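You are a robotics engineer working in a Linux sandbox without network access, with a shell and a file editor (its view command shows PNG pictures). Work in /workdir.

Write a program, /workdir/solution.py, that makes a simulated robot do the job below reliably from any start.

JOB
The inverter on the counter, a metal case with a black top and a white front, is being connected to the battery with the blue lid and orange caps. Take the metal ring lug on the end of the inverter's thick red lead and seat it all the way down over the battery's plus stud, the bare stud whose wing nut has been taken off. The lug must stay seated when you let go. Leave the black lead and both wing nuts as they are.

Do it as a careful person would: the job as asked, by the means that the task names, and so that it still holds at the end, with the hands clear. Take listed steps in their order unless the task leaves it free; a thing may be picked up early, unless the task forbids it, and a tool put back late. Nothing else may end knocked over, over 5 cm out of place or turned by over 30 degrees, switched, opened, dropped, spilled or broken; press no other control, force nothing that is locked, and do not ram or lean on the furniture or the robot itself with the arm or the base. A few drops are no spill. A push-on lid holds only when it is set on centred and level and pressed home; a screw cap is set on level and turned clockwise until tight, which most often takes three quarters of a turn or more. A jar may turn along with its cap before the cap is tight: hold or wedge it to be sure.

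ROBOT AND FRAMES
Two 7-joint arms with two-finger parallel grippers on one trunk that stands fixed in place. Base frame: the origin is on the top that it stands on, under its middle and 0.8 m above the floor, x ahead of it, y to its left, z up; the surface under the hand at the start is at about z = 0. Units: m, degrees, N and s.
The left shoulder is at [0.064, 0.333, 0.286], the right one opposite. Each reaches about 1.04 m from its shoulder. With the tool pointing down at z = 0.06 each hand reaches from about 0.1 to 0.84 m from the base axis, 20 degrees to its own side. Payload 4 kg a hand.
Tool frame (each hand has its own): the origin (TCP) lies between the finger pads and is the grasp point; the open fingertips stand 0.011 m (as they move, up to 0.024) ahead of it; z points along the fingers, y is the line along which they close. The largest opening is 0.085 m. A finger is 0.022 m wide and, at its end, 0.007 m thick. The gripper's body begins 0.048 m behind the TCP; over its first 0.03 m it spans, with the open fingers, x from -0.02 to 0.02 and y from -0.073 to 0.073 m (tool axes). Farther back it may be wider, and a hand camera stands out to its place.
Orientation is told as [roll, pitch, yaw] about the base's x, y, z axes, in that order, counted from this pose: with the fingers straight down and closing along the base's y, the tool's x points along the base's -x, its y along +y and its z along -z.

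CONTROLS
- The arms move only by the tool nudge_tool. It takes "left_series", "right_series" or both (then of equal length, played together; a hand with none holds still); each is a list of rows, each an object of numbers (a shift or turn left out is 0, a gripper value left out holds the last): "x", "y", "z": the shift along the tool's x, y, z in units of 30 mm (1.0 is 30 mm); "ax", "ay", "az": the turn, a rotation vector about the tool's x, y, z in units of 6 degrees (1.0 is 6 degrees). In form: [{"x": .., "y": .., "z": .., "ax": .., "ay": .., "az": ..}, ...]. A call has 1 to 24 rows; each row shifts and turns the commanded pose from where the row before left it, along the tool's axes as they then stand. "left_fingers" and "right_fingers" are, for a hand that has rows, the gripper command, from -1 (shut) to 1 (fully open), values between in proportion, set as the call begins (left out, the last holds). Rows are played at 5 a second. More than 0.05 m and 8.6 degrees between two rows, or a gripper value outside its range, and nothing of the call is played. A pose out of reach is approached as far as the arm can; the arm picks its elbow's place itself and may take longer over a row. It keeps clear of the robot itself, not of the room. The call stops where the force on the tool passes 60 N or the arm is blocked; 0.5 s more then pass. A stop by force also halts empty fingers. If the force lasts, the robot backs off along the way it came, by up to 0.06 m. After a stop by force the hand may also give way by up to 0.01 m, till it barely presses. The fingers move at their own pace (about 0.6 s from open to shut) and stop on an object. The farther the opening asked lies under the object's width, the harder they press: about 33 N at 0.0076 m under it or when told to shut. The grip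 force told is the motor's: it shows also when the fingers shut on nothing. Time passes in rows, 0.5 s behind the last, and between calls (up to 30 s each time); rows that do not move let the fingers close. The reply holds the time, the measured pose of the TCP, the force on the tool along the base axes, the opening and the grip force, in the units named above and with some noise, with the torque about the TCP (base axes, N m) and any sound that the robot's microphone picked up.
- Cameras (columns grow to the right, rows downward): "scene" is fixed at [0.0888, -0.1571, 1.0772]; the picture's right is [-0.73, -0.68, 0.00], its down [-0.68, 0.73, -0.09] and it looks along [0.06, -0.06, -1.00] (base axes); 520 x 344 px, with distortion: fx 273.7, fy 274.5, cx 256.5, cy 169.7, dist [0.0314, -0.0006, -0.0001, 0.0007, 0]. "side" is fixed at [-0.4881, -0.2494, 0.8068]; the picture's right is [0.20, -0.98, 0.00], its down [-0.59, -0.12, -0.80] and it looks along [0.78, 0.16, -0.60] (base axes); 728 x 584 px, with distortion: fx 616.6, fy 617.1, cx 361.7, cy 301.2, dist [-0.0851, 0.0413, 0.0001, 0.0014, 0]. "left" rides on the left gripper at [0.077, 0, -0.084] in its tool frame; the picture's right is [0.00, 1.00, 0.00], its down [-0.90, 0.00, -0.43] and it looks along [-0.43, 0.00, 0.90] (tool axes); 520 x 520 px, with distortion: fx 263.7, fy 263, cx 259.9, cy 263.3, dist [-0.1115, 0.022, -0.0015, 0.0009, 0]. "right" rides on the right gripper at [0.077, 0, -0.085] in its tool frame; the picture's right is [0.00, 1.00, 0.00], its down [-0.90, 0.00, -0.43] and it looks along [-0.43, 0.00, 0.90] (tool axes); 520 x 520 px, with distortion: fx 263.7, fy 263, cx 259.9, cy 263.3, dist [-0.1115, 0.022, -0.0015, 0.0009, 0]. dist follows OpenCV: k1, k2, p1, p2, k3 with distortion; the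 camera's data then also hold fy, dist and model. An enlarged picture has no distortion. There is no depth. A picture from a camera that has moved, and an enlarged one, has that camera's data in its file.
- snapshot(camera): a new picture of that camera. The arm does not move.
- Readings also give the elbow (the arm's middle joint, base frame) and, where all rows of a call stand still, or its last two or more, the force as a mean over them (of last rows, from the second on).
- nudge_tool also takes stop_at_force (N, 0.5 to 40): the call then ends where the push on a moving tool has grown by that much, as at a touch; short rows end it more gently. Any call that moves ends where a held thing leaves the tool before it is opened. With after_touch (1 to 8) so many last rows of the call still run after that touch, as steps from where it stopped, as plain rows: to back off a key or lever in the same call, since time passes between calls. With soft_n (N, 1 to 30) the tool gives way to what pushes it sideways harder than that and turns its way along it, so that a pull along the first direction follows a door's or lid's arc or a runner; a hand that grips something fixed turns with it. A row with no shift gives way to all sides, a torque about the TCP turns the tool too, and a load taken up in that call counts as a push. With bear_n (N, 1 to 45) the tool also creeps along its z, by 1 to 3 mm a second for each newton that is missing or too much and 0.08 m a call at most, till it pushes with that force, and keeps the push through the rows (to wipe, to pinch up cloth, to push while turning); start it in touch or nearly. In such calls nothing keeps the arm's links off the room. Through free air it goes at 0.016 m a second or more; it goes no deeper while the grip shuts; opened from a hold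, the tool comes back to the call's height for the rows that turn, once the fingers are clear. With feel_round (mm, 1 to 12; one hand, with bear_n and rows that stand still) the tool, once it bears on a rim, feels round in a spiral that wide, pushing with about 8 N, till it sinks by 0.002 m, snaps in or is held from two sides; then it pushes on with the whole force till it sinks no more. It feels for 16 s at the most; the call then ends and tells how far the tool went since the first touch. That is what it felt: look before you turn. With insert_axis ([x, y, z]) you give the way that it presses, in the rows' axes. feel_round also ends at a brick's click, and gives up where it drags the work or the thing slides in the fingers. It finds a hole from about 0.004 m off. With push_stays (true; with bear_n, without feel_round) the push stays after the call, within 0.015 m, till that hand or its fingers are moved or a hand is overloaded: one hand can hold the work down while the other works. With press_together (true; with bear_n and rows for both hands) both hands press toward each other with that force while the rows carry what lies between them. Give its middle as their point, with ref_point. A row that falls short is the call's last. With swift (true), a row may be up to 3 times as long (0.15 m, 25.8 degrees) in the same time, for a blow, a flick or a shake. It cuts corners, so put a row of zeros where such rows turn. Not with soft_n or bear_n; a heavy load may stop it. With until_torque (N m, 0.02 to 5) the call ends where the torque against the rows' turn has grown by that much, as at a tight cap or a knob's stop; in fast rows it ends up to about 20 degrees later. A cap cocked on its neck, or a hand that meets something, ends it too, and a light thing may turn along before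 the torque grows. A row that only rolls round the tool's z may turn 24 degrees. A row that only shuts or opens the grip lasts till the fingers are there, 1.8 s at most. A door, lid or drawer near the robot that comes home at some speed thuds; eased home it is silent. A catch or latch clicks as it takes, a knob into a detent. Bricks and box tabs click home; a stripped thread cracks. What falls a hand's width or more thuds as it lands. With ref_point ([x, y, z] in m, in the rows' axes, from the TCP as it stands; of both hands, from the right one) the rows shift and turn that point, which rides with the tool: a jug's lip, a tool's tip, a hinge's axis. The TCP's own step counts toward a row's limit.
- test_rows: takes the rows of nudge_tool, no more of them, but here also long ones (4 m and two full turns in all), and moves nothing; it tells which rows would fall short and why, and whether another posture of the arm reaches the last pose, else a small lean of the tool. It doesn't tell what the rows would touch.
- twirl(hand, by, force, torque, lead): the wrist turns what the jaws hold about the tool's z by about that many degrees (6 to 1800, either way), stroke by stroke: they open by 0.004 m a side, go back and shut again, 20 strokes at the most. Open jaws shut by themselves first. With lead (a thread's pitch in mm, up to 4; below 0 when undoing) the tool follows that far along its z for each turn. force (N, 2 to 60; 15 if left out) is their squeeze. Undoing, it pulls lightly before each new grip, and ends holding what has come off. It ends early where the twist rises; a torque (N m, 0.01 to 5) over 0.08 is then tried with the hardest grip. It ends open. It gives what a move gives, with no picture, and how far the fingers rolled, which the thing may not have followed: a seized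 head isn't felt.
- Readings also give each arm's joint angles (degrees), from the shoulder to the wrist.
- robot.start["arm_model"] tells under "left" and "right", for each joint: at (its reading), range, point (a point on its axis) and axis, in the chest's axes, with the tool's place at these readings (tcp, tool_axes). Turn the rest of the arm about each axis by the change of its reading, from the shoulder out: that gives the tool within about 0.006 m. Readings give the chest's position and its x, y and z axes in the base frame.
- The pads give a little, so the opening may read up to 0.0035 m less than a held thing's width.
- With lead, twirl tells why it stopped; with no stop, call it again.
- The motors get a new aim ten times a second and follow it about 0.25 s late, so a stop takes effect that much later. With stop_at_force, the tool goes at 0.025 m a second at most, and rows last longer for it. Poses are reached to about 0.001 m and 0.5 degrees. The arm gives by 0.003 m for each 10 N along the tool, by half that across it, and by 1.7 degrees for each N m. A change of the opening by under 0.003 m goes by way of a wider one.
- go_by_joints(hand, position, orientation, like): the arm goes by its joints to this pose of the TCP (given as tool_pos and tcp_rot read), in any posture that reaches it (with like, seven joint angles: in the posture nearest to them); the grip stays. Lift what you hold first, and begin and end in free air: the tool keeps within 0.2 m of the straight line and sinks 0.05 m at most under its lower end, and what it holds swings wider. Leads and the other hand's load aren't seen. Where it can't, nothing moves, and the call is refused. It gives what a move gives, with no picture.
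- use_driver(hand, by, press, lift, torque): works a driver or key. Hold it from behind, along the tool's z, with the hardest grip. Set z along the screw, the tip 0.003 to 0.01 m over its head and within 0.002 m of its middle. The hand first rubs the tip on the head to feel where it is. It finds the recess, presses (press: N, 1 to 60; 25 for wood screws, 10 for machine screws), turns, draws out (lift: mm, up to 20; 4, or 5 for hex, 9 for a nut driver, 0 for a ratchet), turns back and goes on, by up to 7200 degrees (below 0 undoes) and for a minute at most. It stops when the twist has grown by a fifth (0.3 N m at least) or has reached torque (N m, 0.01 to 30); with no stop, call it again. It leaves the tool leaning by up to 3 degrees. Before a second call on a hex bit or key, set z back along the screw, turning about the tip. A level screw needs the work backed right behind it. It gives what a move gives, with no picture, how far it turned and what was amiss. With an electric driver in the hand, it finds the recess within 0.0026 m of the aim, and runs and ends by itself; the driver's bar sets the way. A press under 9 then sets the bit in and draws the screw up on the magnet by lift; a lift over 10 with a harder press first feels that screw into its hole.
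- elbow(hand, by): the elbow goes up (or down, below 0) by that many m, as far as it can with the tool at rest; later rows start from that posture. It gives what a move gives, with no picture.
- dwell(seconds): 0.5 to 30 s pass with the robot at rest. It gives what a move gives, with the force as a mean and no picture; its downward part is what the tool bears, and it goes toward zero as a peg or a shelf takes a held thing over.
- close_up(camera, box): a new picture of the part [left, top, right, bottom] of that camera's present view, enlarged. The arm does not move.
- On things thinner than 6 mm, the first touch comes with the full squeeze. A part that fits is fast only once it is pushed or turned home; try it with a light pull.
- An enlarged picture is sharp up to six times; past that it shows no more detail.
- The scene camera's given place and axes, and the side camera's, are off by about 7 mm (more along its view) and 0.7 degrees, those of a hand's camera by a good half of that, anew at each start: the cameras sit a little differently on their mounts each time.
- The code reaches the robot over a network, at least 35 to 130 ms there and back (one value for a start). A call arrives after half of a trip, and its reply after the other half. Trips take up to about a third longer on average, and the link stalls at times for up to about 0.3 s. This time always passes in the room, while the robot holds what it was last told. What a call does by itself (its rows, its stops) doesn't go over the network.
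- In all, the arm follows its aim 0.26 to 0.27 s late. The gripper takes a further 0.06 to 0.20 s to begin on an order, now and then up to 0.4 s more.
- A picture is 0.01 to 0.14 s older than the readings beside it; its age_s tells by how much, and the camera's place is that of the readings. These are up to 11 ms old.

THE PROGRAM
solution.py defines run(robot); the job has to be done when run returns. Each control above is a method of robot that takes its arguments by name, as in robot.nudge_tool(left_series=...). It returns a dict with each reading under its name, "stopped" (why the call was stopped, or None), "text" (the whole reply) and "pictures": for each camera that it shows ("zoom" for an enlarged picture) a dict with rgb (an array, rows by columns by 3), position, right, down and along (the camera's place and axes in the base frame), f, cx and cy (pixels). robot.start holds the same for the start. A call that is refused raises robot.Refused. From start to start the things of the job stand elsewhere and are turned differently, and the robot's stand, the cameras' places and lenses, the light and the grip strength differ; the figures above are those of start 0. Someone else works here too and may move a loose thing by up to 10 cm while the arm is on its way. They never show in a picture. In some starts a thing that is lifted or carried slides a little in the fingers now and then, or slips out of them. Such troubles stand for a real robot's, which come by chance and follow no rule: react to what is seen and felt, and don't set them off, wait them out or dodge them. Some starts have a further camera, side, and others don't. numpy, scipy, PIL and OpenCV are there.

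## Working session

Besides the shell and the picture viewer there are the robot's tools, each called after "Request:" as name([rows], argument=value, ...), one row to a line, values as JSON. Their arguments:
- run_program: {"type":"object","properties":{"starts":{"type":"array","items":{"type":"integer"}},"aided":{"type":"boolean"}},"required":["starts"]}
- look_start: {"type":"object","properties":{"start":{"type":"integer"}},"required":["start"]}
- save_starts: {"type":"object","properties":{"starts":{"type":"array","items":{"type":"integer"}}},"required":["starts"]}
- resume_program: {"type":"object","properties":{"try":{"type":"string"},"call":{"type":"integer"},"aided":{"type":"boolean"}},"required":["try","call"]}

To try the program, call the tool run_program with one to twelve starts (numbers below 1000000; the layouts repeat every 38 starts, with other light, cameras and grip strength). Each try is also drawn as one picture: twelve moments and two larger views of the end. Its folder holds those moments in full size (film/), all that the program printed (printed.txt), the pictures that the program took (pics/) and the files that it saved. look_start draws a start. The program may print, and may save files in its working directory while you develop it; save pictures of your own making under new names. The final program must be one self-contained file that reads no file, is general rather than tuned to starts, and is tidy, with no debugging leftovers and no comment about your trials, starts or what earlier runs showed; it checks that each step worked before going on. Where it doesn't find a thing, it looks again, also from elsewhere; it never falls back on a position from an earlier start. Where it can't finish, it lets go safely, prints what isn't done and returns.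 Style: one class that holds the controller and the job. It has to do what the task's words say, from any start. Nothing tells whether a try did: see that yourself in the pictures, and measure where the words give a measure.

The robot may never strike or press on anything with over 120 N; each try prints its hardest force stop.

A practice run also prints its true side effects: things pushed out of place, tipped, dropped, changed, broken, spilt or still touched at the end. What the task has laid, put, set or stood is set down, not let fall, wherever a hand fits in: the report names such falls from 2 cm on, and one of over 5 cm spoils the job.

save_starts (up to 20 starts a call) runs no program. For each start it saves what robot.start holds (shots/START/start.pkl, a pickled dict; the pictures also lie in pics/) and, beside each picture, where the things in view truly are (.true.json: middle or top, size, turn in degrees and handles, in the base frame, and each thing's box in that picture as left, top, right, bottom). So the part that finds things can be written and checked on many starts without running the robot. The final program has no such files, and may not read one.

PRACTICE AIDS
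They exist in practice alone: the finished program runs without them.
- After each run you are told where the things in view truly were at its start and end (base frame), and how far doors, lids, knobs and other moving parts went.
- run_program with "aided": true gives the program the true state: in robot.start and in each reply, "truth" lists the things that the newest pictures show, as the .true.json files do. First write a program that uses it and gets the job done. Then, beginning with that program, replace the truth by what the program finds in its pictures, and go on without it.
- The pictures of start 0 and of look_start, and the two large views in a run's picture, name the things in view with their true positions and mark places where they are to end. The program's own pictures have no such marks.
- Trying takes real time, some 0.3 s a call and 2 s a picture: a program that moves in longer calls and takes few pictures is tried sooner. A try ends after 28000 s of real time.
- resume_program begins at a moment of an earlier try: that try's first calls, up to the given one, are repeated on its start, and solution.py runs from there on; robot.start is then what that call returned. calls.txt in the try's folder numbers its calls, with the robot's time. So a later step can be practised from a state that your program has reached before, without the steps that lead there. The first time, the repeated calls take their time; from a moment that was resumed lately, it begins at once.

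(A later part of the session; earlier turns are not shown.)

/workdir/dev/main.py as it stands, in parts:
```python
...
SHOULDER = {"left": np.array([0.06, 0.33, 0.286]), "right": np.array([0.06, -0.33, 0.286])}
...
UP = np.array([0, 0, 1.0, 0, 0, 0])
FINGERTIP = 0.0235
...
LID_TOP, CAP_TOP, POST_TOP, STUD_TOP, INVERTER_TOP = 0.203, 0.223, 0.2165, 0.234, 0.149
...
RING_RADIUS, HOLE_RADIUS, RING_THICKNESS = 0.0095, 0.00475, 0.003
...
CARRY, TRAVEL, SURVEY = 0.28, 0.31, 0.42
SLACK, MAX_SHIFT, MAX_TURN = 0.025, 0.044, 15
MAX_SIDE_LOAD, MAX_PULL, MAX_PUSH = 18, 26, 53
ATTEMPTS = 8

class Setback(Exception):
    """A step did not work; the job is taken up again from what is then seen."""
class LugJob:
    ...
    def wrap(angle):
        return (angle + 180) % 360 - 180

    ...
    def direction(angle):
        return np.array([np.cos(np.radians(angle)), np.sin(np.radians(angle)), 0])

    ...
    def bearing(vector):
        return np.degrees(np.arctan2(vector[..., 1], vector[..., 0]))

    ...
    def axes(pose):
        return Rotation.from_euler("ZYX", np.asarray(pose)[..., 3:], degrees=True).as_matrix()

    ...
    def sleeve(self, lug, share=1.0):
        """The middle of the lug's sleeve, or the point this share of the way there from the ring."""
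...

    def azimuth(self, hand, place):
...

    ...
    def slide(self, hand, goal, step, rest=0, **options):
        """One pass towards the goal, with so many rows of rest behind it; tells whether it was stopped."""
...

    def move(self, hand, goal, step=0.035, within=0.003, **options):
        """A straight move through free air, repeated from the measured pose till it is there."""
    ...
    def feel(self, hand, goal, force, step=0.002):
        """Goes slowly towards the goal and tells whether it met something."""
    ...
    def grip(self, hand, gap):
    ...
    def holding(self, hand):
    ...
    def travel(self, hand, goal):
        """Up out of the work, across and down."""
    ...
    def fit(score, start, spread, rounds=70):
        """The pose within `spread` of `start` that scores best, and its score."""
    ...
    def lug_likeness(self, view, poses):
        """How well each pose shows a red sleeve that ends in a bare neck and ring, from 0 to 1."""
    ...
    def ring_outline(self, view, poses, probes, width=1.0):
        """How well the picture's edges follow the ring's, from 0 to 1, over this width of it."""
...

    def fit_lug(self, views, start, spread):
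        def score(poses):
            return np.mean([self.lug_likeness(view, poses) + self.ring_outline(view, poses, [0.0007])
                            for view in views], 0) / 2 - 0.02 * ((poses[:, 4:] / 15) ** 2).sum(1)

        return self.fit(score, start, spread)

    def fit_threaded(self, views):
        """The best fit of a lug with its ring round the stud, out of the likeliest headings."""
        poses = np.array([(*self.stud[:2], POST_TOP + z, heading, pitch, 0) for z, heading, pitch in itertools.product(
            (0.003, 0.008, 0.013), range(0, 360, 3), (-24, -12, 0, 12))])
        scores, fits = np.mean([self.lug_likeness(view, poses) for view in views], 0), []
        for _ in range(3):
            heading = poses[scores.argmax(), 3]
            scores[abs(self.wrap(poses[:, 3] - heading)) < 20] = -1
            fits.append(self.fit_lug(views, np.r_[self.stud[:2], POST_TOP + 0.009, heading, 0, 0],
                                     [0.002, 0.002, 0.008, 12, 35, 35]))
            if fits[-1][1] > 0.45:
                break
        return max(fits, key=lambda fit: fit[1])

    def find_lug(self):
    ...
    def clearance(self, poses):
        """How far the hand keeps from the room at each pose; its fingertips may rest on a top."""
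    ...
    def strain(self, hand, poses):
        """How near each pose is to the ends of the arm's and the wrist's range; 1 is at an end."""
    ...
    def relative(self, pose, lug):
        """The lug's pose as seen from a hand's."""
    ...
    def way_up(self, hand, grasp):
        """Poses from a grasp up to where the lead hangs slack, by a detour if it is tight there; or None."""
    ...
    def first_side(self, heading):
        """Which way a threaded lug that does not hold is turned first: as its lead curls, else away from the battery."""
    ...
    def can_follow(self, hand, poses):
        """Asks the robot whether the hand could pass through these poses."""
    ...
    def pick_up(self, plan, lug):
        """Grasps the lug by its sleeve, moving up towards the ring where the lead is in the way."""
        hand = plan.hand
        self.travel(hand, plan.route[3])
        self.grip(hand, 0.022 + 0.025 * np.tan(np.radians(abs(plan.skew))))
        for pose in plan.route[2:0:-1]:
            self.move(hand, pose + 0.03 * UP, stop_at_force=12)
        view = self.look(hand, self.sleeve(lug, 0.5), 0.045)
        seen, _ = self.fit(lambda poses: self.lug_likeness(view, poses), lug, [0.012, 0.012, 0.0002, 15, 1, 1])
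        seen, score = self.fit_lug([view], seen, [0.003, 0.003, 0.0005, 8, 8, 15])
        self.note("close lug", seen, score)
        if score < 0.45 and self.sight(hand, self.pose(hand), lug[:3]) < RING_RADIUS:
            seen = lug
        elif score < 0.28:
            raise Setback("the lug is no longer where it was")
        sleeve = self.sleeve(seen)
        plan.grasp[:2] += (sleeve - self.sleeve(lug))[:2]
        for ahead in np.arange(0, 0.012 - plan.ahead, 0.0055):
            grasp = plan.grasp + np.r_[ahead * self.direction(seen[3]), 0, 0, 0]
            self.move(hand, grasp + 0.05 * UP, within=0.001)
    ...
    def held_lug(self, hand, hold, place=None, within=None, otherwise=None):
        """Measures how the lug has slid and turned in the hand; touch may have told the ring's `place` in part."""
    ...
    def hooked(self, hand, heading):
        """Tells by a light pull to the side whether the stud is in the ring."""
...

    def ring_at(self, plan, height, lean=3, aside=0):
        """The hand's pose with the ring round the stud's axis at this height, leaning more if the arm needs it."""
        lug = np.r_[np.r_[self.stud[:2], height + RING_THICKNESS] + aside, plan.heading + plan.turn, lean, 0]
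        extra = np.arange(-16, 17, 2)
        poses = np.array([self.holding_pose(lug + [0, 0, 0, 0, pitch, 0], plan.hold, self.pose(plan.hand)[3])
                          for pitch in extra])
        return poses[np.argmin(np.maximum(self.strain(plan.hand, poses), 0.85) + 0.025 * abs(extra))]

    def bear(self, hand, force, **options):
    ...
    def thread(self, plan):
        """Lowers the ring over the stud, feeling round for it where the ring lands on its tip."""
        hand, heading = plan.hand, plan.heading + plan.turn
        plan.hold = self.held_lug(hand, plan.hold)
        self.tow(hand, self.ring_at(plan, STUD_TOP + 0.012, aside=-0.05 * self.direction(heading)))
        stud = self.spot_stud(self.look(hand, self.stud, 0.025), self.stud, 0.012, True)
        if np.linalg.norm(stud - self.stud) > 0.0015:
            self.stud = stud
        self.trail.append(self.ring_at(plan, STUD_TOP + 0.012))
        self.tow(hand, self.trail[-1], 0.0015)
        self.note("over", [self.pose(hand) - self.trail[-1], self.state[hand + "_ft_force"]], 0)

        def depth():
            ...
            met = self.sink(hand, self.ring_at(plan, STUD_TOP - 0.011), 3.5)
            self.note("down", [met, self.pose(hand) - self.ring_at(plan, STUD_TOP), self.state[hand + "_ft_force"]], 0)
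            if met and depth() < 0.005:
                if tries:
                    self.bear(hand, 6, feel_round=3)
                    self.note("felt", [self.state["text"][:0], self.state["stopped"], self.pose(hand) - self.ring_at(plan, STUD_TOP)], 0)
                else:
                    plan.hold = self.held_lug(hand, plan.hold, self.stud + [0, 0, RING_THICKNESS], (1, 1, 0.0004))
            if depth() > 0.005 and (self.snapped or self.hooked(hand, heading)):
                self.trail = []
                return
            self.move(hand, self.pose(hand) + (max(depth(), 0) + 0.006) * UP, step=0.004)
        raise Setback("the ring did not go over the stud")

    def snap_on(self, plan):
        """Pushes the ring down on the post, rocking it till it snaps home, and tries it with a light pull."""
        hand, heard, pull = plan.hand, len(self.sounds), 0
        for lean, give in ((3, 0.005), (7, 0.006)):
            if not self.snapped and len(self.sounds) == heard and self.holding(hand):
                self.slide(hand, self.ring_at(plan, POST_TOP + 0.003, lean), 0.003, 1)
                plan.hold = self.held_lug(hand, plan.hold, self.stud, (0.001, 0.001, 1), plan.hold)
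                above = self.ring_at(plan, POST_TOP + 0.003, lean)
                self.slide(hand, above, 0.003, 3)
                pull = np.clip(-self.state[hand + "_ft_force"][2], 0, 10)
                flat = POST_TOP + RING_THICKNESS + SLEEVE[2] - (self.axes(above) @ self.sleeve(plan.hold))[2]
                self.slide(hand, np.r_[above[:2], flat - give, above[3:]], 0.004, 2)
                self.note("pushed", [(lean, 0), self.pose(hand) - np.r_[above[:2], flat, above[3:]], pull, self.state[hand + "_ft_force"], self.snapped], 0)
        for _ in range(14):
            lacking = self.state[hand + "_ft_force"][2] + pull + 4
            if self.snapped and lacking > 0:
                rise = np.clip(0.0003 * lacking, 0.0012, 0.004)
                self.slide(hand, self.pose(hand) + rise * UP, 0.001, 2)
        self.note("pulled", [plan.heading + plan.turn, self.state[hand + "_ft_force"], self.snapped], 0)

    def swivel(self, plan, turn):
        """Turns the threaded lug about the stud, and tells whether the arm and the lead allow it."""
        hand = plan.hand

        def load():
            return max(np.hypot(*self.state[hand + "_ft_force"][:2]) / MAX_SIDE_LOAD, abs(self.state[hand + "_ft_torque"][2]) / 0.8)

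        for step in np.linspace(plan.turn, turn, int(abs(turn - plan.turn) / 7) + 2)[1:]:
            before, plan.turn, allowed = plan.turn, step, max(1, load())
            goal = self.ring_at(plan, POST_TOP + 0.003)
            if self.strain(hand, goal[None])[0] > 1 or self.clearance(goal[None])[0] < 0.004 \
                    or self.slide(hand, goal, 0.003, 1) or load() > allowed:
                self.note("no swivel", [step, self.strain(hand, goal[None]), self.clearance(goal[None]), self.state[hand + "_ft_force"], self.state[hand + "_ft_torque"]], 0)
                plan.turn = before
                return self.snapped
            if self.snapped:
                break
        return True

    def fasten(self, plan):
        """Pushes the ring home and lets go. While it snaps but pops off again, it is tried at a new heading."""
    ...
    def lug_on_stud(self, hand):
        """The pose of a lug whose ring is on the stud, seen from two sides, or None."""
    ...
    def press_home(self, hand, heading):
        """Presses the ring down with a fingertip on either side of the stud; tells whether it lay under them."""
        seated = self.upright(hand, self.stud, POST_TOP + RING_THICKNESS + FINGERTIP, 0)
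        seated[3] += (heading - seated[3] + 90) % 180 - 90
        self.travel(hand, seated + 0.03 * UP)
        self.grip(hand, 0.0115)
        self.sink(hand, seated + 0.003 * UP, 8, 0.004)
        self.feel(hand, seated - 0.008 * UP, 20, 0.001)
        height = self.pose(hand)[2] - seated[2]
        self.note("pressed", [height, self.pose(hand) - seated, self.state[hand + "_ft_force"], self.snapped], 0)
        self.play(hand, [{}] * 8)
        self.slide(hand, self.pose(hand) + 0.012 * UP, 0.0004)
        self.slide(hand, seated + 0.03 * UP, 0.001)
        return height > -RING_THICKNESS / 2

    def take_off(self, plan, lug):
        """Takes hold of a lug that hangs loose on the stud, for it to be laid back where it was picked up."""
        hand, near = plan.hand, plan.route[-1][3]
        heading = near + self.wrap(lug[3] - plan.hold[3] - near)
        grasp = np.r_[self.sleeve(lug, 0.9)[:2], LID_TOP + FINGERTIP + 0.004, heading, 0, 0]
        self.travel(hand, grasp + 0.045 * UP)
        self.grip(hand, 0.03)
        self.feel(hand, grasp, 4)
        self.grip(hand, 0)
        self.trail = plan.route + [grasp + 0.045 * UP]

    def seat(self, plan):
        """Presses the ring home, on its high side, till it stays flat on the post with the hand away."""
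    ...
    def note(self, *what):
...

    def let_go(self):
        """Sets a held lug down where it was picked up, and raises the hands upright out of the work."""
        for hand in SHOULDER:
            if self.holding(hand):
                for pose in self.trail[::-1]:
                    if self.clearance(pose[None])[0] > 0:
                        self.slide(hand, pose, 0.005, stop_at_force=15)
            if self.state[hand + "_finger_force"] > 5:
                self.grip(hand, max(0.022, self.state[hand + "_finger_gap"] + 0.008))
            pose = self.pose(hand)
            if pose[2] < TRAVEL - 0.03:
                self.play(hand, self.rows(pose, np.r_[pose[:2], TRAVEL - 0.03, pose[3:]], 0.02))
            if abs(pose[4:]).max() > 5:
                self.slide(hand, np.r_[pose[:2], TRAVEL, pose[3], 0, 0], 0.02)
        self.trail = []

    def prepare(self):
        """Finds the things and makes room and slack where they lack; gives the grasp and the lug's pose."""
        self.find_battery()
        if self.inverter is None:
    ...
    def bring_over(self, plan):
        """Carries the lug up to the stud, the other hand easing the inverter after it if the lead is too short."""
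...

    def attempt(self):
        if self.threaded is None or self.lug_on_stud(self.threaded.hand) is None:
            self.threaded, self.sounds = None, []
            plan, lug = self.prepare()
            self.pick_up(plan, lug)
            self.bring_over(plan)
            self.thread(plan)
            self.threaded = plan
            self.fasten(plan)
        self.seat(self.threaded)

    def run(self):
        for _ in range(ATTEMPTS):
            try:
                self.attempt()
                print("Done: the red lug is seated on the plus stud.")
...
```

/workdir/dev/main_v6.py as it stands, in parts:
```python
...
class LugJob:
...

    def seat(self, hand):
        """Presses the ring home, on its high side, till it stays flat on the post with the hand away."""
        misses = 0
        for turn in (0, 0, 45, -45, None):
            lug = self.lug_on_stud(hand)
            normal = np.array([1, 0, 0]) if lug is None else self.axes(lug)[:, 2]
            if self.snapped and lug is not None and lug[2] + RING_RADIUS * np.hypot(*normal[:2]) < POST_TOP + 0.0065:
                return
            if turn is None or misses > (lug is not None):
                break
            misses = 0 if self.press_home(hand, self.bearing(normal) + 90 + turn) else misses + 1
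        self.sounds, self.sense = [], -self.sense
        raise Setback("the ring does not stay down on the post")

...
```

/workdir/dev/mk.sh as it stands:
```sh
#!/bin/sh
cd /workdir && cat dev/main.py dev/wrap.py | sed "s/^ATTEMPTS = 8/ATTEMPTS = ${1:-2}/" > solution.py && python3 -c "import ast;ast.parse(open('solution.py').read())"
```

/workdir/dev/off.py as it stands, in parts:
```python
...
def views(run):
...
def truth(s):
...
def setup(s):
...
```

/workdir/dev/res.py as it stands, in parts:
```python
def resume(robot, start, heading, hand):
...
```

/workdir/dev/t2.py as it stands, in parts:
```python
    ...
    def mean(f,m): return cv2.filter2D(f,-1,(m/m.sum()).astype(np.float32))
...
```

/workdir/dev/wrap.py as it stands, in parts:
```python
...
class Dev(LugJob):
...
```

```bash
cd /workdir; python3 - <<'E'
import re
p='dev/main.py'; s=open(p).read()
def swap(name,new):
    global s
    m=re.search(r'    def %s\(.*?(?=\n    (?:def |@|# ---))'%name,s,re.S); s=s[:m.start()]+new+s[m.end():]
def rep(a,b):
    global s
    assert s.count(a)==1,(a,s.count(a)); s=s.replace(a,b)
swap('take_off','''    def grasp_again(self, plan, lug):
        """Takes a fresh grip on a lug that hangs loose on the stud."""
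        hand, turns = plan.hand, np.arange(-540, 541, 180)
        grasps = np.array([[*self.sleeve(lug, 0.95) + [0, 0, FINGERTIP - 0.008], lug[3] + turn, 0, 0] for turn in turns])
        swivelled = grasps + [0, 0, 0, 50 * self.first_side(lug[3]), 0, 0]
        grasp = grasps[np.argmin(np.maximum(self.strain(hand, grasps), self.strain(hand, swivelled)) + turns % 360 / 200)]
        self.travel(hand, grasp + 0.045 * UP)
        self.grip(hand, 0.024)
        self.feel(hand, grasp, 4)
        self.grip(hand, 0)
        self.note("regrasp", [self.pose(hand) - grasp, grasp, self.state[hand + "_finger_gap"]], 0)
        if not self.holding(hand):
            raise Setback("the fingers did not close on the lug's sleeve")
        plan.heading, plan.turn, plan.hold = lug[3], 0, self.relative(self.pose(hand), lug)
''')
swap('seat','''    def seat(self, hand):
        """Checks that the ring stays flat on the post with the hand away, and presses it home if it does not."""
        heard, misses = len(self.sounds), 0
        for turn in (0, 45, None):
            lug = self.lug_on_stud(hand)
            normal = np.array([1, 0, 0]) if lug is None else self.axes(lug)[:, 2]
            if self.snapped and lug is not None and lug[2] + RING_RADIUS * np.hypot(*normal[:2]) < POST_TOP + 0.0065:
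                return
            if turn is None or misses > (lug is not None) or self.sounds[heard:][-1:] == ["pop"]:
                break
            misses = 0 if self.press_home(hand, self.bearing(normal) + 90 + turn) else misses + 1
        raise Setback("the ring does not stay down on the post")
''')
rep('''        self.feel(hand, seated - 0.008 * UP, 20, 0.001)
        height''','''        self.feel(hand, seated - 0.004 * UP, 8, 0.001)
        for _ in range(6):
            lacking = PRESS - self.state[hand + "_ft_force"][2]
            if lacking > (10 if self.snapped else 2) and self.pose(hand)[2] > seated[2] - RING_THICKNESS:
                self.slide(hand, self.pose(hand) - min(0.0003 * lacking, 0.003) * UP, 0.001, 2)
        height''')
rep("MAX_SIDE_LOAD, MAX_PULL, MAX_PUSH = 18, 26, 53","PRESS, MAX_SIDE_LOAD, MAX_PULL, MAX_PUSH = 25, 18, 26, 53")
swap('let_go','''    def let_go(self):
        """Sets a held lug down where it was picked up, and raises the hands upright out of the work."""
        for hand in SHOULDER:
            if self.holding(hand):
                for pose in self.trail[::-1]:
                    if self.clearance(pose[None])[0] > 0:
                        self.edge_to(hand, pose)
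            if self.state[hand + "_finger_force"] > 5:
                self.grip(hand, 0.042)
            way_out = self.pose(hand)[2] < LID_TOP and self.way_up(hand, self.pose(hand)) or []
            for pose in way_out[1:]:
                self.edge_to(hand, pose)
            pose = self.pose(hand)
            if pose[2] < TRAVEL - 0.03:
                self.edge_to(hand, np.r_[pose[:2], TRAVEL - 0.03, pose[3:]])
            if abs(pose[4:]).max() > 5:
                self.edge_to(hand, np.r_[pose[:2], TRAVEL, pose[3], 0, 0])
        self.trail = []
''')
swap('tow','''    def edge_to(self, hand, goal):
        """A slow move that goes on through the lead's tugs unless they last; tells whether it got to its end."""
        for _ in range(8):
            if not self.slide(hand, goal, 0.005, 1, stop_at_force=10):
                return True
            self.note("tug", [self.pose(hand), self.state[hand + "_ft_force"]], 0)
            if np.linalg.norm(self.state[hand + "_ft_force"]) > MAX_PULL:
                break
        return False

    def tow(self, hand, goal, within=0.003):
        """A move with the lug in the hand."""
        arrived = self.edge_to(hand, goal)
        if not self.holding(hand):
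            raise Setback("the lug slipped out of the fingers")
        if not arrived:
            raise Setback("the lead holds the lug back")
        self.move(hand, goal, 0.005, within)
''')
swap('attempt','''    def attempt(self):
        lug = self.threaded and self.lug_on_stud(self.threaded.hand)
        if lug is None:
            self.threaded, self.sounds = None, []
            plan, lug = self.prepare()
            self.pick_up(plan, lug)
            self.bring_over(plan)
            self.thread(plan)
            self.threaded = plan
            self.fasten(plan)
        elif not self.snapped:
            self.grasp_again(self.threaded, lug)
            self.fasten(self.threaded)
        self.seat(self.threaded.hand)
''')
rep('''        hand, heading = plan.hand, plan.heading + plan.turn
        plan.hold = self.held_lug(hand, plan.hold)
''','''        hand = plan.hand
        plan.hold = self.held_lug(hand, plan.hold)
        for _ in range(3):
            if not self.can_follow(hand, [self.ring_at(plan, STUD_TOP + 0.012, aside=aside * self.direction(plan.heading + plan.turn))
                                          for aside in (-0.05, 0)]):
                plan.turn -= 15 * np.sign(self.pose(hand)[3] - self.azimuth(hand, self.stud))
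            else:
                break
        heading = plan.heading + plan.turn
''')
s=s.replace('''        for _ in range(3):
            if not self.can_follow(hand, [self.ring_at(plan, STUD_TOP + 0.012, aside=aside * self.direction(plan.heading + plan.turn))
                                          for aside in (-0.05, 0)]):
                plan.turn -= 15 * np.sign(self.pose(hand)[3] - self.azimuth(hand, self.stud))
            else:
                break
        heading = plan.heading + plan.turn
        self.tow(hand, self.ring_at(plan, STUD_TOP + 0.012, aside=-0.05 * self.direction(heading)))
''','''        for _ in range(3):
            if self.can_follow(hand, [self.ring_at(plan, STUD_TOP + 0.012, short=short) for short in (0.05, 0)]):
                break
            plan.turn -= 15 * np.sign(self.pose(hand)[3] - self.azimuth(hand, self.stud))
        self.tow(hand, self.ring_at(plan, STUD_TOP + 0.012, short=0.05))
''')
rep("self.hooked(hand, heading)):","self.hooked(hand, plan.heading + plan.turn)):")
rep('''    def ring_at(self, plan, height, lean=3, aside=0):
        """The hand's pose with the ring round the stud's axis at this height, leaning more if the arm needs it."""
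        lug = np.r_[np.r_[self.stud[:2], height + RING_THICKNESS] + aside, plan.heading + plan.turn, lean, 0]
''','''    def ring_at(self, plan, height, lean=3, short=0):
        """The hand's pose with the ring at this height, on the stud's axis or short of it, leaning more if it must."""
        heading = plan.heading + plan.turn
        lug = np.r_[self.stud[:2] - short * self.direction(heading)[:2], height + RING_THICKNESS, heading, lean, 0]
''')
open(p,'w').write(s)
E
grep -n "aside=" dev/main.py
cat > dev/exp13.py <<'E'

def run(robot):
    job = resume(robot, 20, 33, 'right'); hand = 'right'
    job.robot.start = dict(job.robot.start); 
    vs = pickle.load(open('/workdir/runs/065_start58/views.pkl','rb'))
    job.battery = np.array([0.32, -0.29, 270.]); job.inverter = np.array([0.311, 0.18, 0.]); job.stud = np.array([0.2703, -0.1921, STUD_TOP])
    l = [l for l in open('/workdir/runs/065_start58/log.txt') if 'mount' in l][0]
    job.mount_error[hand] = np.array(l.split('[')[2].split(']')[0].split(), float)[:6]
    job.threaded = SimpleNamespace(hand=hand); job.wound = -140; job.tried = [186, 166, 146]
    try:
        job.seat(hand)
    except Setback as s:
        job.note('SETBACK', str(s), 0); job.run()
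    l = job.robot.truth.get("shut inverter's red lug")
    job.note('END', f"snapped {job.snapped} {l and (l['centre'], l['yaw'], l['tilt'])}", 0)
    pickle.dump(job.views, open('views.pkl', 'wb')); Dev.log.close()
E
cat dev/main.py dev/wrap.py dev/res.py dev/exp13.py | sed "s/^ATTEMPTS = 8/ATTEMPTS = 2/" > solution.py
```

```text
(no output)
```

Request:
resume_program(try="065_start58", call=191, aided=true)

```text
start 58: the program ran to its end; ended at 841 s after 230 calls; force stops 0; side effects: none; picture: runs/067_start58/film.png
truly, at the start (base frame, m): shut inverter's red lug middle [0.121, -0.049, 0.008], turned 57.0 degrees; blue test battery middle [0.32, -0.29, 0.117], turned -90.0 degrees; orange vent cap of cell 6 middle [0.278, -0.385, 0.212], turned -90.0 degrees; orange vent cap of cell 5 middle [0.278, -0.33, 0.212], turned -90.0 degrees; orange vent cap of cell 3 middle [0.362, -0.385, 0.212], turned -90.0 degrees; orange vent cap of cell 4 middle [0.278, -0.275, 0.212], turned -90.0 degrees; orange vent cap of cell 2 middle [0.362, -0.33, 0.212], turned -90.0 degrees; black wing nut middle [0.37, -0.192, 0.229], turned -90.0 degrees; orange vent cap of cell 1 middle [0.362, -0.275, 0.212], turned -90.0 degrees; shut inverter's cover screw middle [0.21, 0.05, 0.146], turned -90.0 degrees; shut inverter's cover middle [0.325, 0.18, 0.088], turned -90.0 degrees; shut inverter fuse cap middle [0.479, 0.08, 0.083], turned -90.0 degrees; lid middle [0.68, -0.15, 0.209], turned -90.0 degrees; nut middle [0.619, -0.563, 0.336], turned -100.0 degrees; shut inverter charge rate switch middle [0.171, 0.09, 0.109], turned to -11.0 degrees (shut -11.0, open 11.0); second left small parts cabinet drawer middle [0.663, -0.555, 0.495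], slid to 0.0 (shut 0.0, open 0.125)
truly, at the end (base frame, m): shut inverter's red lug middle [0.288, -0.196, 0.228], turned 165.0 degrees; blue test battery middle [0.32, -0.29, 0.117], turned -90.0 degrees; orange vent cap of cell 4 middle [0.278, -0.275, 0.212], turned -90.0 degrees; black wing nut middle [0.37, -0.192, 0.229], turned -90.0 degrees; orange vent cap of cell 1 middle [0.362, -0.275, 0.212], turned -90.0 degrees; orange vent cap of cell 5 middle [0.278, -0.33, 0.212], turned -90.0 degrees; orange vent cap of cell 2 middle [0.362, -0.33, 0.212], turned -90.0 degrees; orange vent cap of cell 6 middle [0.278, -0.385, 0.212], turned -90.0 degrees; orange vent cap of cell 3 middle [0.362, -0.385, 0.212], turned -90.0 degrees; shut inverter's cover screw middle [0.206, 0.05, 0.146], turned -91.0 degrees; shut inverter's red lead middle [0.392, -0.02, 0.086]; shut inverter's cover screw middle [0.439, 0.307, 0.146], turned -91.0 degrees; shut inverter's black lug middle [0.204, -0.095, 0.005], turned 180.0 degrees; shut inverter's cover screw middle [0.436, 0.047, 0.146], turned -91.0 degrees; red wing nut middle [0.15, -0.3, 0.01], turned 180.0 degrees; shut inverter's cover middle [0.323, 0.178, 0.088], turned -91.0 degrees
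truly, parts that move: shut inverter charge rate switch turns from -11 (shut) to 11 (open) degrees: -11 at the start, -11 to -11 on the way, -11 at the end; second left small parts cabinet drawer slides from 0 (shut) to 125 (open) mm: 0 at the start, 0 to 0 on the way, 0 at the end; knee drawer slides from 0 (shut) to 360 (open) mm: 0 at the start, 0 to 0 on the way, 0 at the end; shut inverter power switch turns from -11 (shut) to 11 (open) degrees: -11 at the start, -11 to -11 on the way, -11 at the end
Not done: the red lug is not seated on the plus stud, as the ring does not stay down on the post.
```

```bash
cd /workdir; cut -c1-200 runs/067*/log.txt
```

```text
[5 378.7] stud: [ 0.2706 -0.1916] | 0.77 err [0.6259 0.3774]
[5 378.7] stud: [ 0.2707 -0.1919] | 0.86 err [0.6811 0.0804]
[5 378.7] on stud: [  0.2716  -0.1915   0.2328 311.1606  -4.3686   1.7886] | 0.24 err [ 140.3 -129.5  225.6] -105.8 tilt 17
[19 408.9] pressed: -0.0029 [ 0.0013  0.     -0.0029 -0.1     0.      0.2   ] [-3.8, -6.0, 27.9] False | 0 
[30 436.1] stud: [ 0.2707 -0.1918] | 0.77 err [0.6826 0.2203]
[30 436.1] stud: [ 0.2708 -0.1918] | 0.85 err [0.8074 0.25  ]
[30 436.1] on stud: [  0.271   -0.1918   0.2312 302.8549   1.2212   5.291 ] | 0.24 err [ 141.8 -128.4  225.7] -114.1 tilt 17
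[30 436.1] SETBACK: the ring does not stay down on the post | 0 
[35 450.7] stud: [ 0.2705 -0.1917] | 0.77 err [0.4706 0.2547]
[35 450.7] stud: [ 0.2708 -0.1917] | 0.85 err [0.774  0.3349]
[35 450.7] on stud: [  0.2715  -0.1915   0.2322 310.4305  -2.1934  -0.1955] | 0.24 err [ 140.5 -129.4  225.7] -106.6 tilt 17
[37 459.2] battery: [  0.3215  -0.29   270.    ] | 0.76 err [1.5 0. ] 0.0
[41 465.1] candidates: [ 0.1272 -0.0312  0.003  60.    ]0.35 | 0 
[45 469.1] lug: [ 0.1308 -0.0315  0.01   55.6597 -1.1851 -3.5752] | 0.8 err [1.3 1.3 3.8] -1.3 tilt 17
[45 469.1] wound: -139.1816908531833 | 0 
[49 479.0] stud: [ 0.2708 -0.1919] | 0.76 err [0.8222 0.1112]
[53 483.2] lug: [ 0.1307 -0.0321  0.0073 55.6307 -1.2832 -3.1371] | 0.8 err [1.1 0.7 1.1] -1.4 tilt 17
[54 483.2] plan: right cost 3.0 gap 0.017 grasp [ 0.1131 -0.0596  0.0287 20.6307  6.      3.    ] flip False skew -35.0 turn 165 | 0 
[60 505.9] close lug: [  0.1304  -0.0318   0.0067  54.509   -4.4074 -16.0474] | 0.73 err [ 0.1  1.4 -0.7] -2.5 tilt 17
[67 523.0] landed: 0.0 [ 0.0005 -0.0006  0.0017 -0.0307  0.4     0.1   ] | 0 
[75 540.5] landed: 0.0055 [-0.0003 -0.0013 -0.0039 -0.0307  0.     -0.1   ] | 0 
[76 542.4] grasped: [ 0.117  -0.0541  0.0257 20.7     5.7     2.9   ] 0.011 30.5 | 0 
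[78 545.6] carry: [ 0.117  -0.0541  0.055  20.7     5.7     2.9   ] [2.6, 1.5, 1.1] | 0 
[80 547.9] carry: [ 0.1153 -0.0596  0.0588 20.7     5.6     3.1   ] [9.6, 3.1, -1.4] | 0 
[84 562.2] carry: [ 0.2725 -0.0513  0.279  21.      6.      2.8   ] [-1.2, 0.4, 0.2] | 0 
[87 570.8] carry: [  0.3519  -0.1824   0.2803 185.8      6.1      3.    ] [0.2, 1.1, -2.6] | 0 
[88 570.8] held: [   0.3291   -0.1844    0.2651 -175.1693  -10.5972    0.0023] | [ 0.11 -2.2  -0.86  0.71 -0.88 -6.59 -0.1 ] err [13.6  2.2  0.9] -0.2 tilt 3
[88 570.8] held: [   0.3163   -0.1861    0.2609 -175.2961   -0.3689    1.6972] | [ 0.74 10.38 -0.17  1.78 -1.01  3.64  1.6 ] err [ 0.8  0.5 -0. ] -0.3 tilt 3
[92 579.2] stud: [ 0.2702 -0.1919] | 0.79 err [0.1669 0.1005]
[95 584.6] over: [-0.0011  0.0005  0.0004 -0.1459  0.0019 -0.0472] [0.8, 0.9, -3.2] | 0 
[96 584.6] held: [   0.2698   -0.1911    0.2497 -174.4519    3.6314    0.314 ] | [ 0.78 -0.06 -0.11  0.62 -0.15  0.63  0.36] err [0.  0.7 1. ] -0.5 tilt 3
[107 600.8] down: False [ 0.0001 -0.0007 -0.0107 -0.5527  0.1256 -0.3709] [0.9, 0.8, -1.3] | 0 
[108 602.4] hooked: True [-0.0005 -0.0004 -0.0005  0.      0.2     0.    ] | 0 
[117 613.3] no swivel: 111.8712 [0.] [0.0277] [7.2, 17.6, -8.2] [0.32, -0.03, 0.78] | 0 
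[129 626.9] held: [   0.2709   -0.1915    0.223  -153.4968    1.643     0.3306] | [ 0.51  0.17 -0.06 -0.39  0.64 -1.29  0.1 ] err [0.4 0.8 0.8] 0.5 tilt 2
[131] heard: snap
[131 633.2] pushed: (3, 0) [-0.0003  0.0001  0.0004 -0.1917 -0.2591 -0.5742] 1.6 [-3.7, -0.8, 14.9] True | 0 
[133] heard: pop
[133 637.0] pulled: 205.8352 [-0.2, 2.3, 1.1] False | 0 
[138 641.7] held: [   0.2712   -0.1918    0.2238 -133.5787   -0.2888    0.9823] | [ 0.52 -0.05 -0.22  0.09  0.68 -3.23  0.96] err [-0.1  0.6  0.9] 1.4 tilt 1
[140] heard: snap
[140 648.1] pushed: (3, 0) [-0.0006  0.0001  0.0006 -0.0281 -0.1817  0.0272] 0.0 [-3.6, -2.6, 13.9] True | 0 
[142] heard: pop
[142 651.7] pulled: 225.8352 [-3.4, -2.6, 1.7] False | 0 
[142 651.7] no swivel: 211.8712 [1.0633] [0.0356] [-3.4, -2.6, 1.7] [-0.08, 0.02, -0.12] | 0 
[153 677.0] stud: [ 0.2709 -0.1918] | 0.77 err [0.9196 0.2015]
[153 677.0] stud: [ 0.2709 -0.1914] | 0.74 err [0.9472 0.6227]
[153 677.0] on stud: [  0.2706  -0.1917   0.222  165.7369   7.4246   5.1797] | 0.51 err [ 1.2 -1.  -3.5] -1.3 tilt 24
[165] heard: snap
[166 701.9] pressed: 0.0014 [ 0.0017  0.0001  0.0014 -0.2872 -0.1    -0.1   ] [-5.5, -3.5, 18.1] True | 0 
[168] heard: pop
[176 725.5] stud: [ 0.2709 -0.1919] | 0.74 err [0.8701 0.1218]
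[176 725.5] stud: [ 0.271  -0.1914] | 0.82 err [0.9674 0.6027]
[176 725.5] on stud: [  0.2706  -0.1919   0.2218 166.3984   7.7273   2.6846] | 0.58 err [ 1.2 -0.1 -1.5] 0.4 tilt 15
[176 725.5] SETBACK: the ring does not stay down on the post | 0 
[181 737.2] stud: [ 0.2707 -0.1918] | 0.74 err [0.7246 0.2483]
[181 737.2] stud: [ 0.2707 -0.1915] | 0.81 err [0.671  0.4661]
[181 737.2] on stud: [  0.2711  -0.1915   0.2221 164.4157   9.1696   1.3771] | 0.58 err [ 1.3 -0.2 -0.7] -1.6 tilt 15
[186 753.1] regrasp: [ 0.0001 -0.0012  0.0015  0.1843  0.3    -0.1   ] [  0.3001  -0.1995   0.2446 164.4157   0.       0.    ] 0.0105 | 0 
[189 755.4] held: [  0.2697  -0.1917   0.2216 165.1985   2.8718  -0.408 ] | [ 0.54  1.33 -0.12 -0.37  1.   -0.29 -0.41] err [ 0.4  0.6 -3.2] 1.2 tilt 9
[191 761.6] pushed: (3, 0) [ 0.0007  0.0002 -0.0012  0.2437 -1.0327 -0.108 ] 0.6 [0.3, -1.3, 11.1] False | 0 
[193 763.0] held: [  0.2703  -0.192    0.2204 164.7654   4.3924   0.3655] | [ 0.54  0.11 -0.03  0.2   0.53 -3.38  0.52] err [ 1.   1.2 -3. ] 1.8 tilt 11
[195 769.4] pushed: (7, 0) [ 0.0007  0.0003 -0.0009  0.217  -0.5998  0.216 ] 0.1 [1.4, -2.9, 10.9] False | 0 
[195 769.4] pulled: 164.4157 [1.4, -2.9, 10.9] False | 0 
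[206 792.0] stud: [ 0.2708 -0.1918] | 0.74 err [0.8139 0.241 ]
[206 792.0] stud: [ 0.2707 -0.1915] | 0.81 err [0.7331 0.4742]
[206 792.0] on stud: [  0.271   -0.1917   0.2214 166.0942   7.5382   1.157 ] | 0.59 err [ 0.5  0.  -2. ] 1.1 tilt 14
[218] heard: snap
[219 815.9] pressed: 0.0001 [-0.     -0.0009  0.0001 -0.142   0.2    -0.2   ] [-1.4, -4.0, 19.4] True | 0 
[221] heard: pop
[230 840.7] stud: [ 0.2707 -0.1922] | 0.74 err [ 0.7076 -0.231 ]
[230 840.7] stud: [ 0.2708 -0.1917] | 0.81 err [0.7801 0.3419]
[230 840.7] on stud: [  0.2711  -0.1919   0.2213 164.4969   8.8441   1.266 ] | 0.58 err [ 0.4 -0.6 -1.7] -0.5 tilt 14
[230 840.7] SETBACK: the ring does not stay down on the post | 0 
[230 840.7] END: snapped False ([0.288, -0.196, 0.228], 165.0, 14) | 0 
```

```bash
cd /workdir; python3 - <<'E'
import glob,re
rows=[]
for d in sorted(glob.glob('runs/0[4-6]*')):
    try: L=open(d+'/log.txt').read().split('\n')
    except: continue
    out=[];w=None;sn=False;hd=None
    for l in L:
        if 'wound:' in l and w is None: w=float(l.split('wound: ')[1].split()[0])
        if 'heard' in l and 'snap' in l: sn=True
        m=re.search(r'pulled: ([-\d.]+) \[(.*?)\] (\w+)',l)
        if m: out.append('%.0f%s'%(float(m[1])%360,'H' if m[3]=='True' else 'w' if sn else '-')); sn=False
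        m=re.search(r'END: snapped (\w+) \(\[.*?\], ([-\d.]+)',l)
        if m and m[1]=='True': out.append('END%.0f'%(float(m[2])%360))
    s=int(d.split('start')[1])
    if out: rows.append((s%38,f"{d[5:]} w{w and round(w)} {' '.join(out)}"))
for r in sorted(rows): print(*r)
E
```

```text
0 043_start0 wNone 195w 175w 155w 135w 115H END116
1 055_start1 w74 258H END258
3 047_start3 wNone 267w 287w 307w 247- 227- 207H END207
6 065_start44 w-110 306w 286w 266w 246w 226H END225
8 044_start8 wNone 347w 7H END52
9 047_start9 wNone 255w 235H END234
9 065_start47 w-87 241w 221H END220
10 043_start10 wNone END11
11 044_start11 wNone 231H END231
12 043_start12 wNone 200w 180H
12 044_start12 wNone 200w 180w 160w 140H 200w 180w 160w 140w 120H 200w 180w 160H 200w 180H 200w 180w 160H
12 048_start12 wNone 200w 220w 240w 260H
12 059_start12 w-88 200w 220w 240w 260w 280w 300w 320w 340w 180w 160w 140w 120w END115
13 043_start13 wNone 201w 181H END182
14 044_start14 wNone 232H END231
15 065_start53 w91 252w 272w 232H END234
16 064_start16 w-33 216H END216
18 044_start18 wNone 351- 11- 331H END31
19 044_start19 wNone 245w 265w 285w 305H END305
20 043_start20 wNone 201H
20 044_start20 wNone 186w 166w 146w 206w 226w 186w 166w 146w 206w 226w 201w 181w 161w 141w 221w
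20 058_start20 w-138 201- 216w 201w 221H END221
20 065_start58 w-139 186w 166w 146-
20 067_start58 w-139 206w 226w 164w
21 053_start21 wNone 245w 265w 285w 305- 325- 345- 245w 265w 285w 305- 325- 345-
21 054_start21 w118 260w 280w 300H END300
22 053_start22 wNone 231- 251- 271- 291- 311- 331- 211-
22 059_start22 w11 231- END242
23 053_start23 wNone 230H END232
24 063_start62 w-289 201H END203
25 051_start25 wNone 187w 207w 227H END228
28 065_start28 w-271 END199
30 043_start30 wNone 186w 166w 146w 106H END106
31 048_start31 wNone 202w 222w 182w 162w 142w 122H END124
32 059_start32 w46 231w 251w 271w 291w 311H 331- 351- 231w 211w 191w 171w 151- 251w 271w 291w 311H 331- 351- 11-
32 064_start32 w47 231w 231H END232
33 053_start33 wNone 246w 266w 286w 306H END307
34 063_start34 w-141 237w 217w 197- 257w 277w 297- END253
35 053_start35 wNone 260w 280w 300H END301
36 059_start36 w4 230- END248
37 058_start37 w-156 201w 221- 186w 166- 146- END145
37 065_start75 w-157 188w 168w 148w 128H END130
```

```bash
cd /workdir; python3 - <<'E'
import re
p='dev/main.py'; s=open(p).read()
def swap(name,new):
    global s
    m=re.search(r'    def %s\(.*?(?=\n    (?:def |@|# ---))'%name,s,re.S); s=s[:m.start()]+new+s[m.end():]
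def rep(a,b):
    global s
    assert s.count(a)==1,(a,s.count(a)); s=s.replace(a,b)
swap('fasten','''    def untried(self, heading):
        return all(abs(self.wrap(heading - other)) > 9 for other in self.tried)

    def fasten(self, plan):
        """Pushes the ring home and lets go. While it snaps but pops off again, it is tried at a new heading."""
        hand, first, pitch, count = plan.hand, plan.turn, plan.hold[4], len(self.tried)
        side, firm = self.first_side(plan.heading + first), True
        for way in (side, -side):
            free = True
            for turn in first + way * np.arange(0, 141, 20):
                if free and firm and (len(self.tried) == count or not self.snapped) and self.untried(plan.heading + turn):
                    heard = len(self.sounds)
                    free = self.swivel(plan, turn)
                    if self.snapped or self.untried(plan.heading + plan.turn):
                        self.tried.append(plan.heading + plan.turn)
                        self.snap_on(plan)
                        firm = len(self.sounds) > heard and abs(plan.hold[4] - pitch) < 18
        if len(self.tried) == count:
            self.tried = []
        if self.snapped:
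            self.slide(hand, self.pose(hand) - 0.003 * UP, 0.001)
        else:
            self.bear(hand, 4)
        for gap in (0.016, 0.035):
            self.grip(hand, gap)
        self.slide(hand, self.pose(hand) + 0.04 * UP, 0.004)
''')
swap('swivel','''    def swivel(self, plan, turn):
        """Turns the loose lug about the stud, and tells whether the arm and the lead allow it all the way."""
        hand = plan.hand

        def load():
            force, torque = self.state[hand + "_ft_force"], self.state[hand + "_ft_torque"]
            return max(np.hypot(*force[:2]) / MAX_SIDE_LOAD, abs(torque[2]) / MAX_TWIST)

        for step in np.linspace(plan.turn, turn, int(abs(turn - plan.turn) / 7) + 2)[1:]:
            if self.snapped:
                break
            before, plan.turn, allowed = plan.turn, step, max(1, load())
            goal = self.ring_at(plan, POST_TOP + 0.003)
            if self.strain(hand, goal[None])[0] > 1 or self.clearance(goal[None])[0] < 0.004 \\
                    or self.slide(hand, goal, 0.003, 1) or load() > allowed:
                self.note("no swivel", [plan.heading + step, self.strain(hand, goal[None]), self.clearance(goal[None]), self.state[hand + "_ft_force"], self.state[hand + "_ft_torque"]], 0)
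                plan.turn = before
                return False
        return True
''')
rep("PRESS, MAX_SIDE_LOAD, MAX_PULL, MAX_PUSH = 25, 18, 26, 53","PRESS, MAX_SIDE_LOAD, MAX_PULL, MAX_PUSH, MAX_TWIST = 25, 18, 26, 53, 0.8")
rep('''        swivelled = grasps + [0, 0, 0, 50 * self.first_side(lug[3]), 0, 0]
        grasp = grasps[np.argmin(np.maximum(self.strain(hand, grasps), self.strain(hand, swivelled)) + turns % 360 / 200)]
''','''        costs = 100 * (self.strain(hand, grasps) > 0.9) + turns % 360 / 120
        for swivel in range(-120, 121, 20):
            costs += self.untried(lug[3] + swivel) * (self.strain(hand, grasps + [0, 0, 0, swivel, 0, 0]) > 1)
        grasp = grasps[costs.argmin()]
''')
rep("((3, 0.005), (7, 0.006)):","((3, 0.005), (7, 0.006), (0, 0.009)):")
open(p,'w').write(s)
E
cat > /tmp/t.py <<'E'
import sys,glob; sys.path.insert(0,'/workdir/dev')
from off import *
from types import SimpleNamespace
j,_,_=setup(20)
for d in ('067_start58','065_start58','065_start75','065_start28','063_start34','064_start32'):
    vs=[v for v in pickle.load(open(f'/workdir/runs/{d}/views.pkl','rb')) if v['who']=='lug_on_stud']
    for a,b in list(zip(vs[::2],vs[1::2]))[-4:]:
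        l=b['truth']["shut inverter's red lug"]
        if l['centre'][2]<0.21: continue
        V=[SimpleNamespace(**{**v['view'],'rgb':np.float32(v['view']['rgb'])}) for v in (a,b)]
        j.stud=a['stud']; p0,s0=j.fit_threaded(V); out=[]
        for w,pr in ((0.02,[0.0007]),(0.003,[0.0007]),(0.003,[0.0003,0.0007])):
            def score(poses): return np.mean([j.lug_likeness(v,poses)+j.ring_outline(v,poses,pr) for v in V],0)/2-w*((poses[:,4:]/15)**2).sum(1)
            p,sc=j.fit(score,p0,[.002,.002,.005,8,25,25])
            c=p[:3]+j.axes(p)@[-0.0185,0,0.0022]
            out.append(f"z{p[2]:.4f} p{p[4]:.0f} r{p[5]:.0f} e{(c[2]-l['centre'][2])*1000:.1f} s{sc:.2f}")
        print(d,b['n'],'tilt',l['tilt'],' | '.join(out))
E
time python3 /tmp/t.py
```

```text
067_start58 176 tilt 15 z0.2218 p8 r3 e-1.5 s0.58 | z0.2218 p8 r3 e-1.5 s0.58 | z0.2221 p11 r6 e-0.3 s0.57
067_start58 181 tilt 15 z0.2221 p9 r1 e-0.7 s0.58 | z0.2222 p10 r1 e-0.5 s0.58 | z0.2224 p11 r6 e0.1 s0.57
067_start58 206 tilt 14 z0.2214 p8 r1 e-2.0 s0.59 | z0.2218 p10 r2 e-0.9 s0.59 | z0.2218 p9 r6 e-1.2 s0.58
067_start58 230 tilt 14 z0.2213 p9 r1 e-1.7 s0.58 | z0.2213 p10 r2 e-1.4 s0.59 | z0.2216 p11 r6 e-0.7 s0.57
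065_start58 192 tilt 20 z0.2224 p14 r4 e0.0 s0.55 | z0.2224 p15 r4 e0.4 s0.57 | z0.2229 p16 r10 e1.1 s0.55
065_start58 213 tilt 10 z0.2214 p3 r-2 e-1.6 s0.60 | z0.2214 p3 r-2 e-1.4 s0.60 | z0.2216 p8 r4 e0.2 s0.59
065_start58 234 tilt 11 z0.2220 p8 r-2 e-0.2 s0.60 | z0.2216 p11 r-0 e0.4 s0.61 | z0.2218 p12 r2 e0.7 s0.59
065_start58 255 tilt 11 z0.2220 p5 r0 e-1.1 s0.60 | z0.2219 p9 r1 e0.0 s0.61 | z0.2222 p8 r4 e0.1 s0.60
065_start75 149 tilt 0 z0.2196 p-1 r1 e0.3 s0.59 | z0.2195 p-2 r1 e0.2 s0.59 | z0.2194 p-2 r2 e-0.1 s0.58
065_start28 137 tilt 0 z0.2200 p0 r-1 e1.3 s0.59 | z0.2200 p0 r-1 e1.3 s0.59 | z0.2195 p1 r0 e1.0 s0.57
063_start34 256 tilt 11 z0.2213 p-1 r-3 e2.1 s0.25 | z0.2214 p-1 r-3 e2.3 s0.25 | z0.2189 p2 r2 e0.7 s0.24
063_start34 262 tilt 11 z0.2191 p2 r3 e1.0 s0.26 | z0.2192 p4 r5 e1.7 s0.26 | z0.2179 p2 r11 e-0.2 s0.24
063_start34 449 tilt 8 z0.2208 p-2 r2 e-2.5 s0.62 | z0.2218 p-3 r2 e-2.0 s0.62 | z0.2216 p3 r-4 e-0.2 s0.62
063_start34 470 tilt 0 z0.2193 p-1 r1 e0.2 s0.61 | z0.2196 p-0 r2 e0.8 s0.61 | z0.2191 p4 r-0 e1.4 s0.59
064_start32 106 tilt 0 z0.2201 p-1 r2 e0.0 s0.58 | z0.2202 p-1 r2 e-0.0 s0.58 | z0.2194 p-0 r1 e-0.4 s0.57
real	2m12.464s
user	2m12.095s
sys	0m0.339s
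```

```bash
cd /workdir; python3 - <<'E'
p='dev/main.py'; s=open(p).read()
def rep(a,b):
    global s
    assert s.count(a)==1,(a,s.count(a)); s=s.replace(a,b)
rep('''    def fit_lug(self, views, start, spread):
        def score(poses):
            return np.mean([self.lug_likeness(view, poses) + self.ring_outline(view, poses, [0.0007])
                            for view in views], 0) / 2 - 0.02 * ((poses[:, 4:] / 15) ** 2).sum(1)
''','''    def fit_lug(self, views, start, spread, probes=(0.0007,), tilt_cost=0.02):
        def score(poses):
            return np.mean([self.lug_likeness(view, poses) + self.ring_outline(view, poses, probes)
                            for view in views], 0) / 2 - tilt_cost * ((poses[:, 4:] / 15) ** 2).sum(1)
''')
rep('''        return max(fits, key=lambda fit: fit[1])
''','''        lug, _ = max(fits, key=lambda fit: fit[1])
        return self.fit_lug(views, lug, [0.002, 0.002, 0.005, 8, 25, 25], (0.0003, 0.0007), 0.003)
''')
open(p,'w').write(s)
E
sh dev/mk.sh 3
```

```text
(no output)
```

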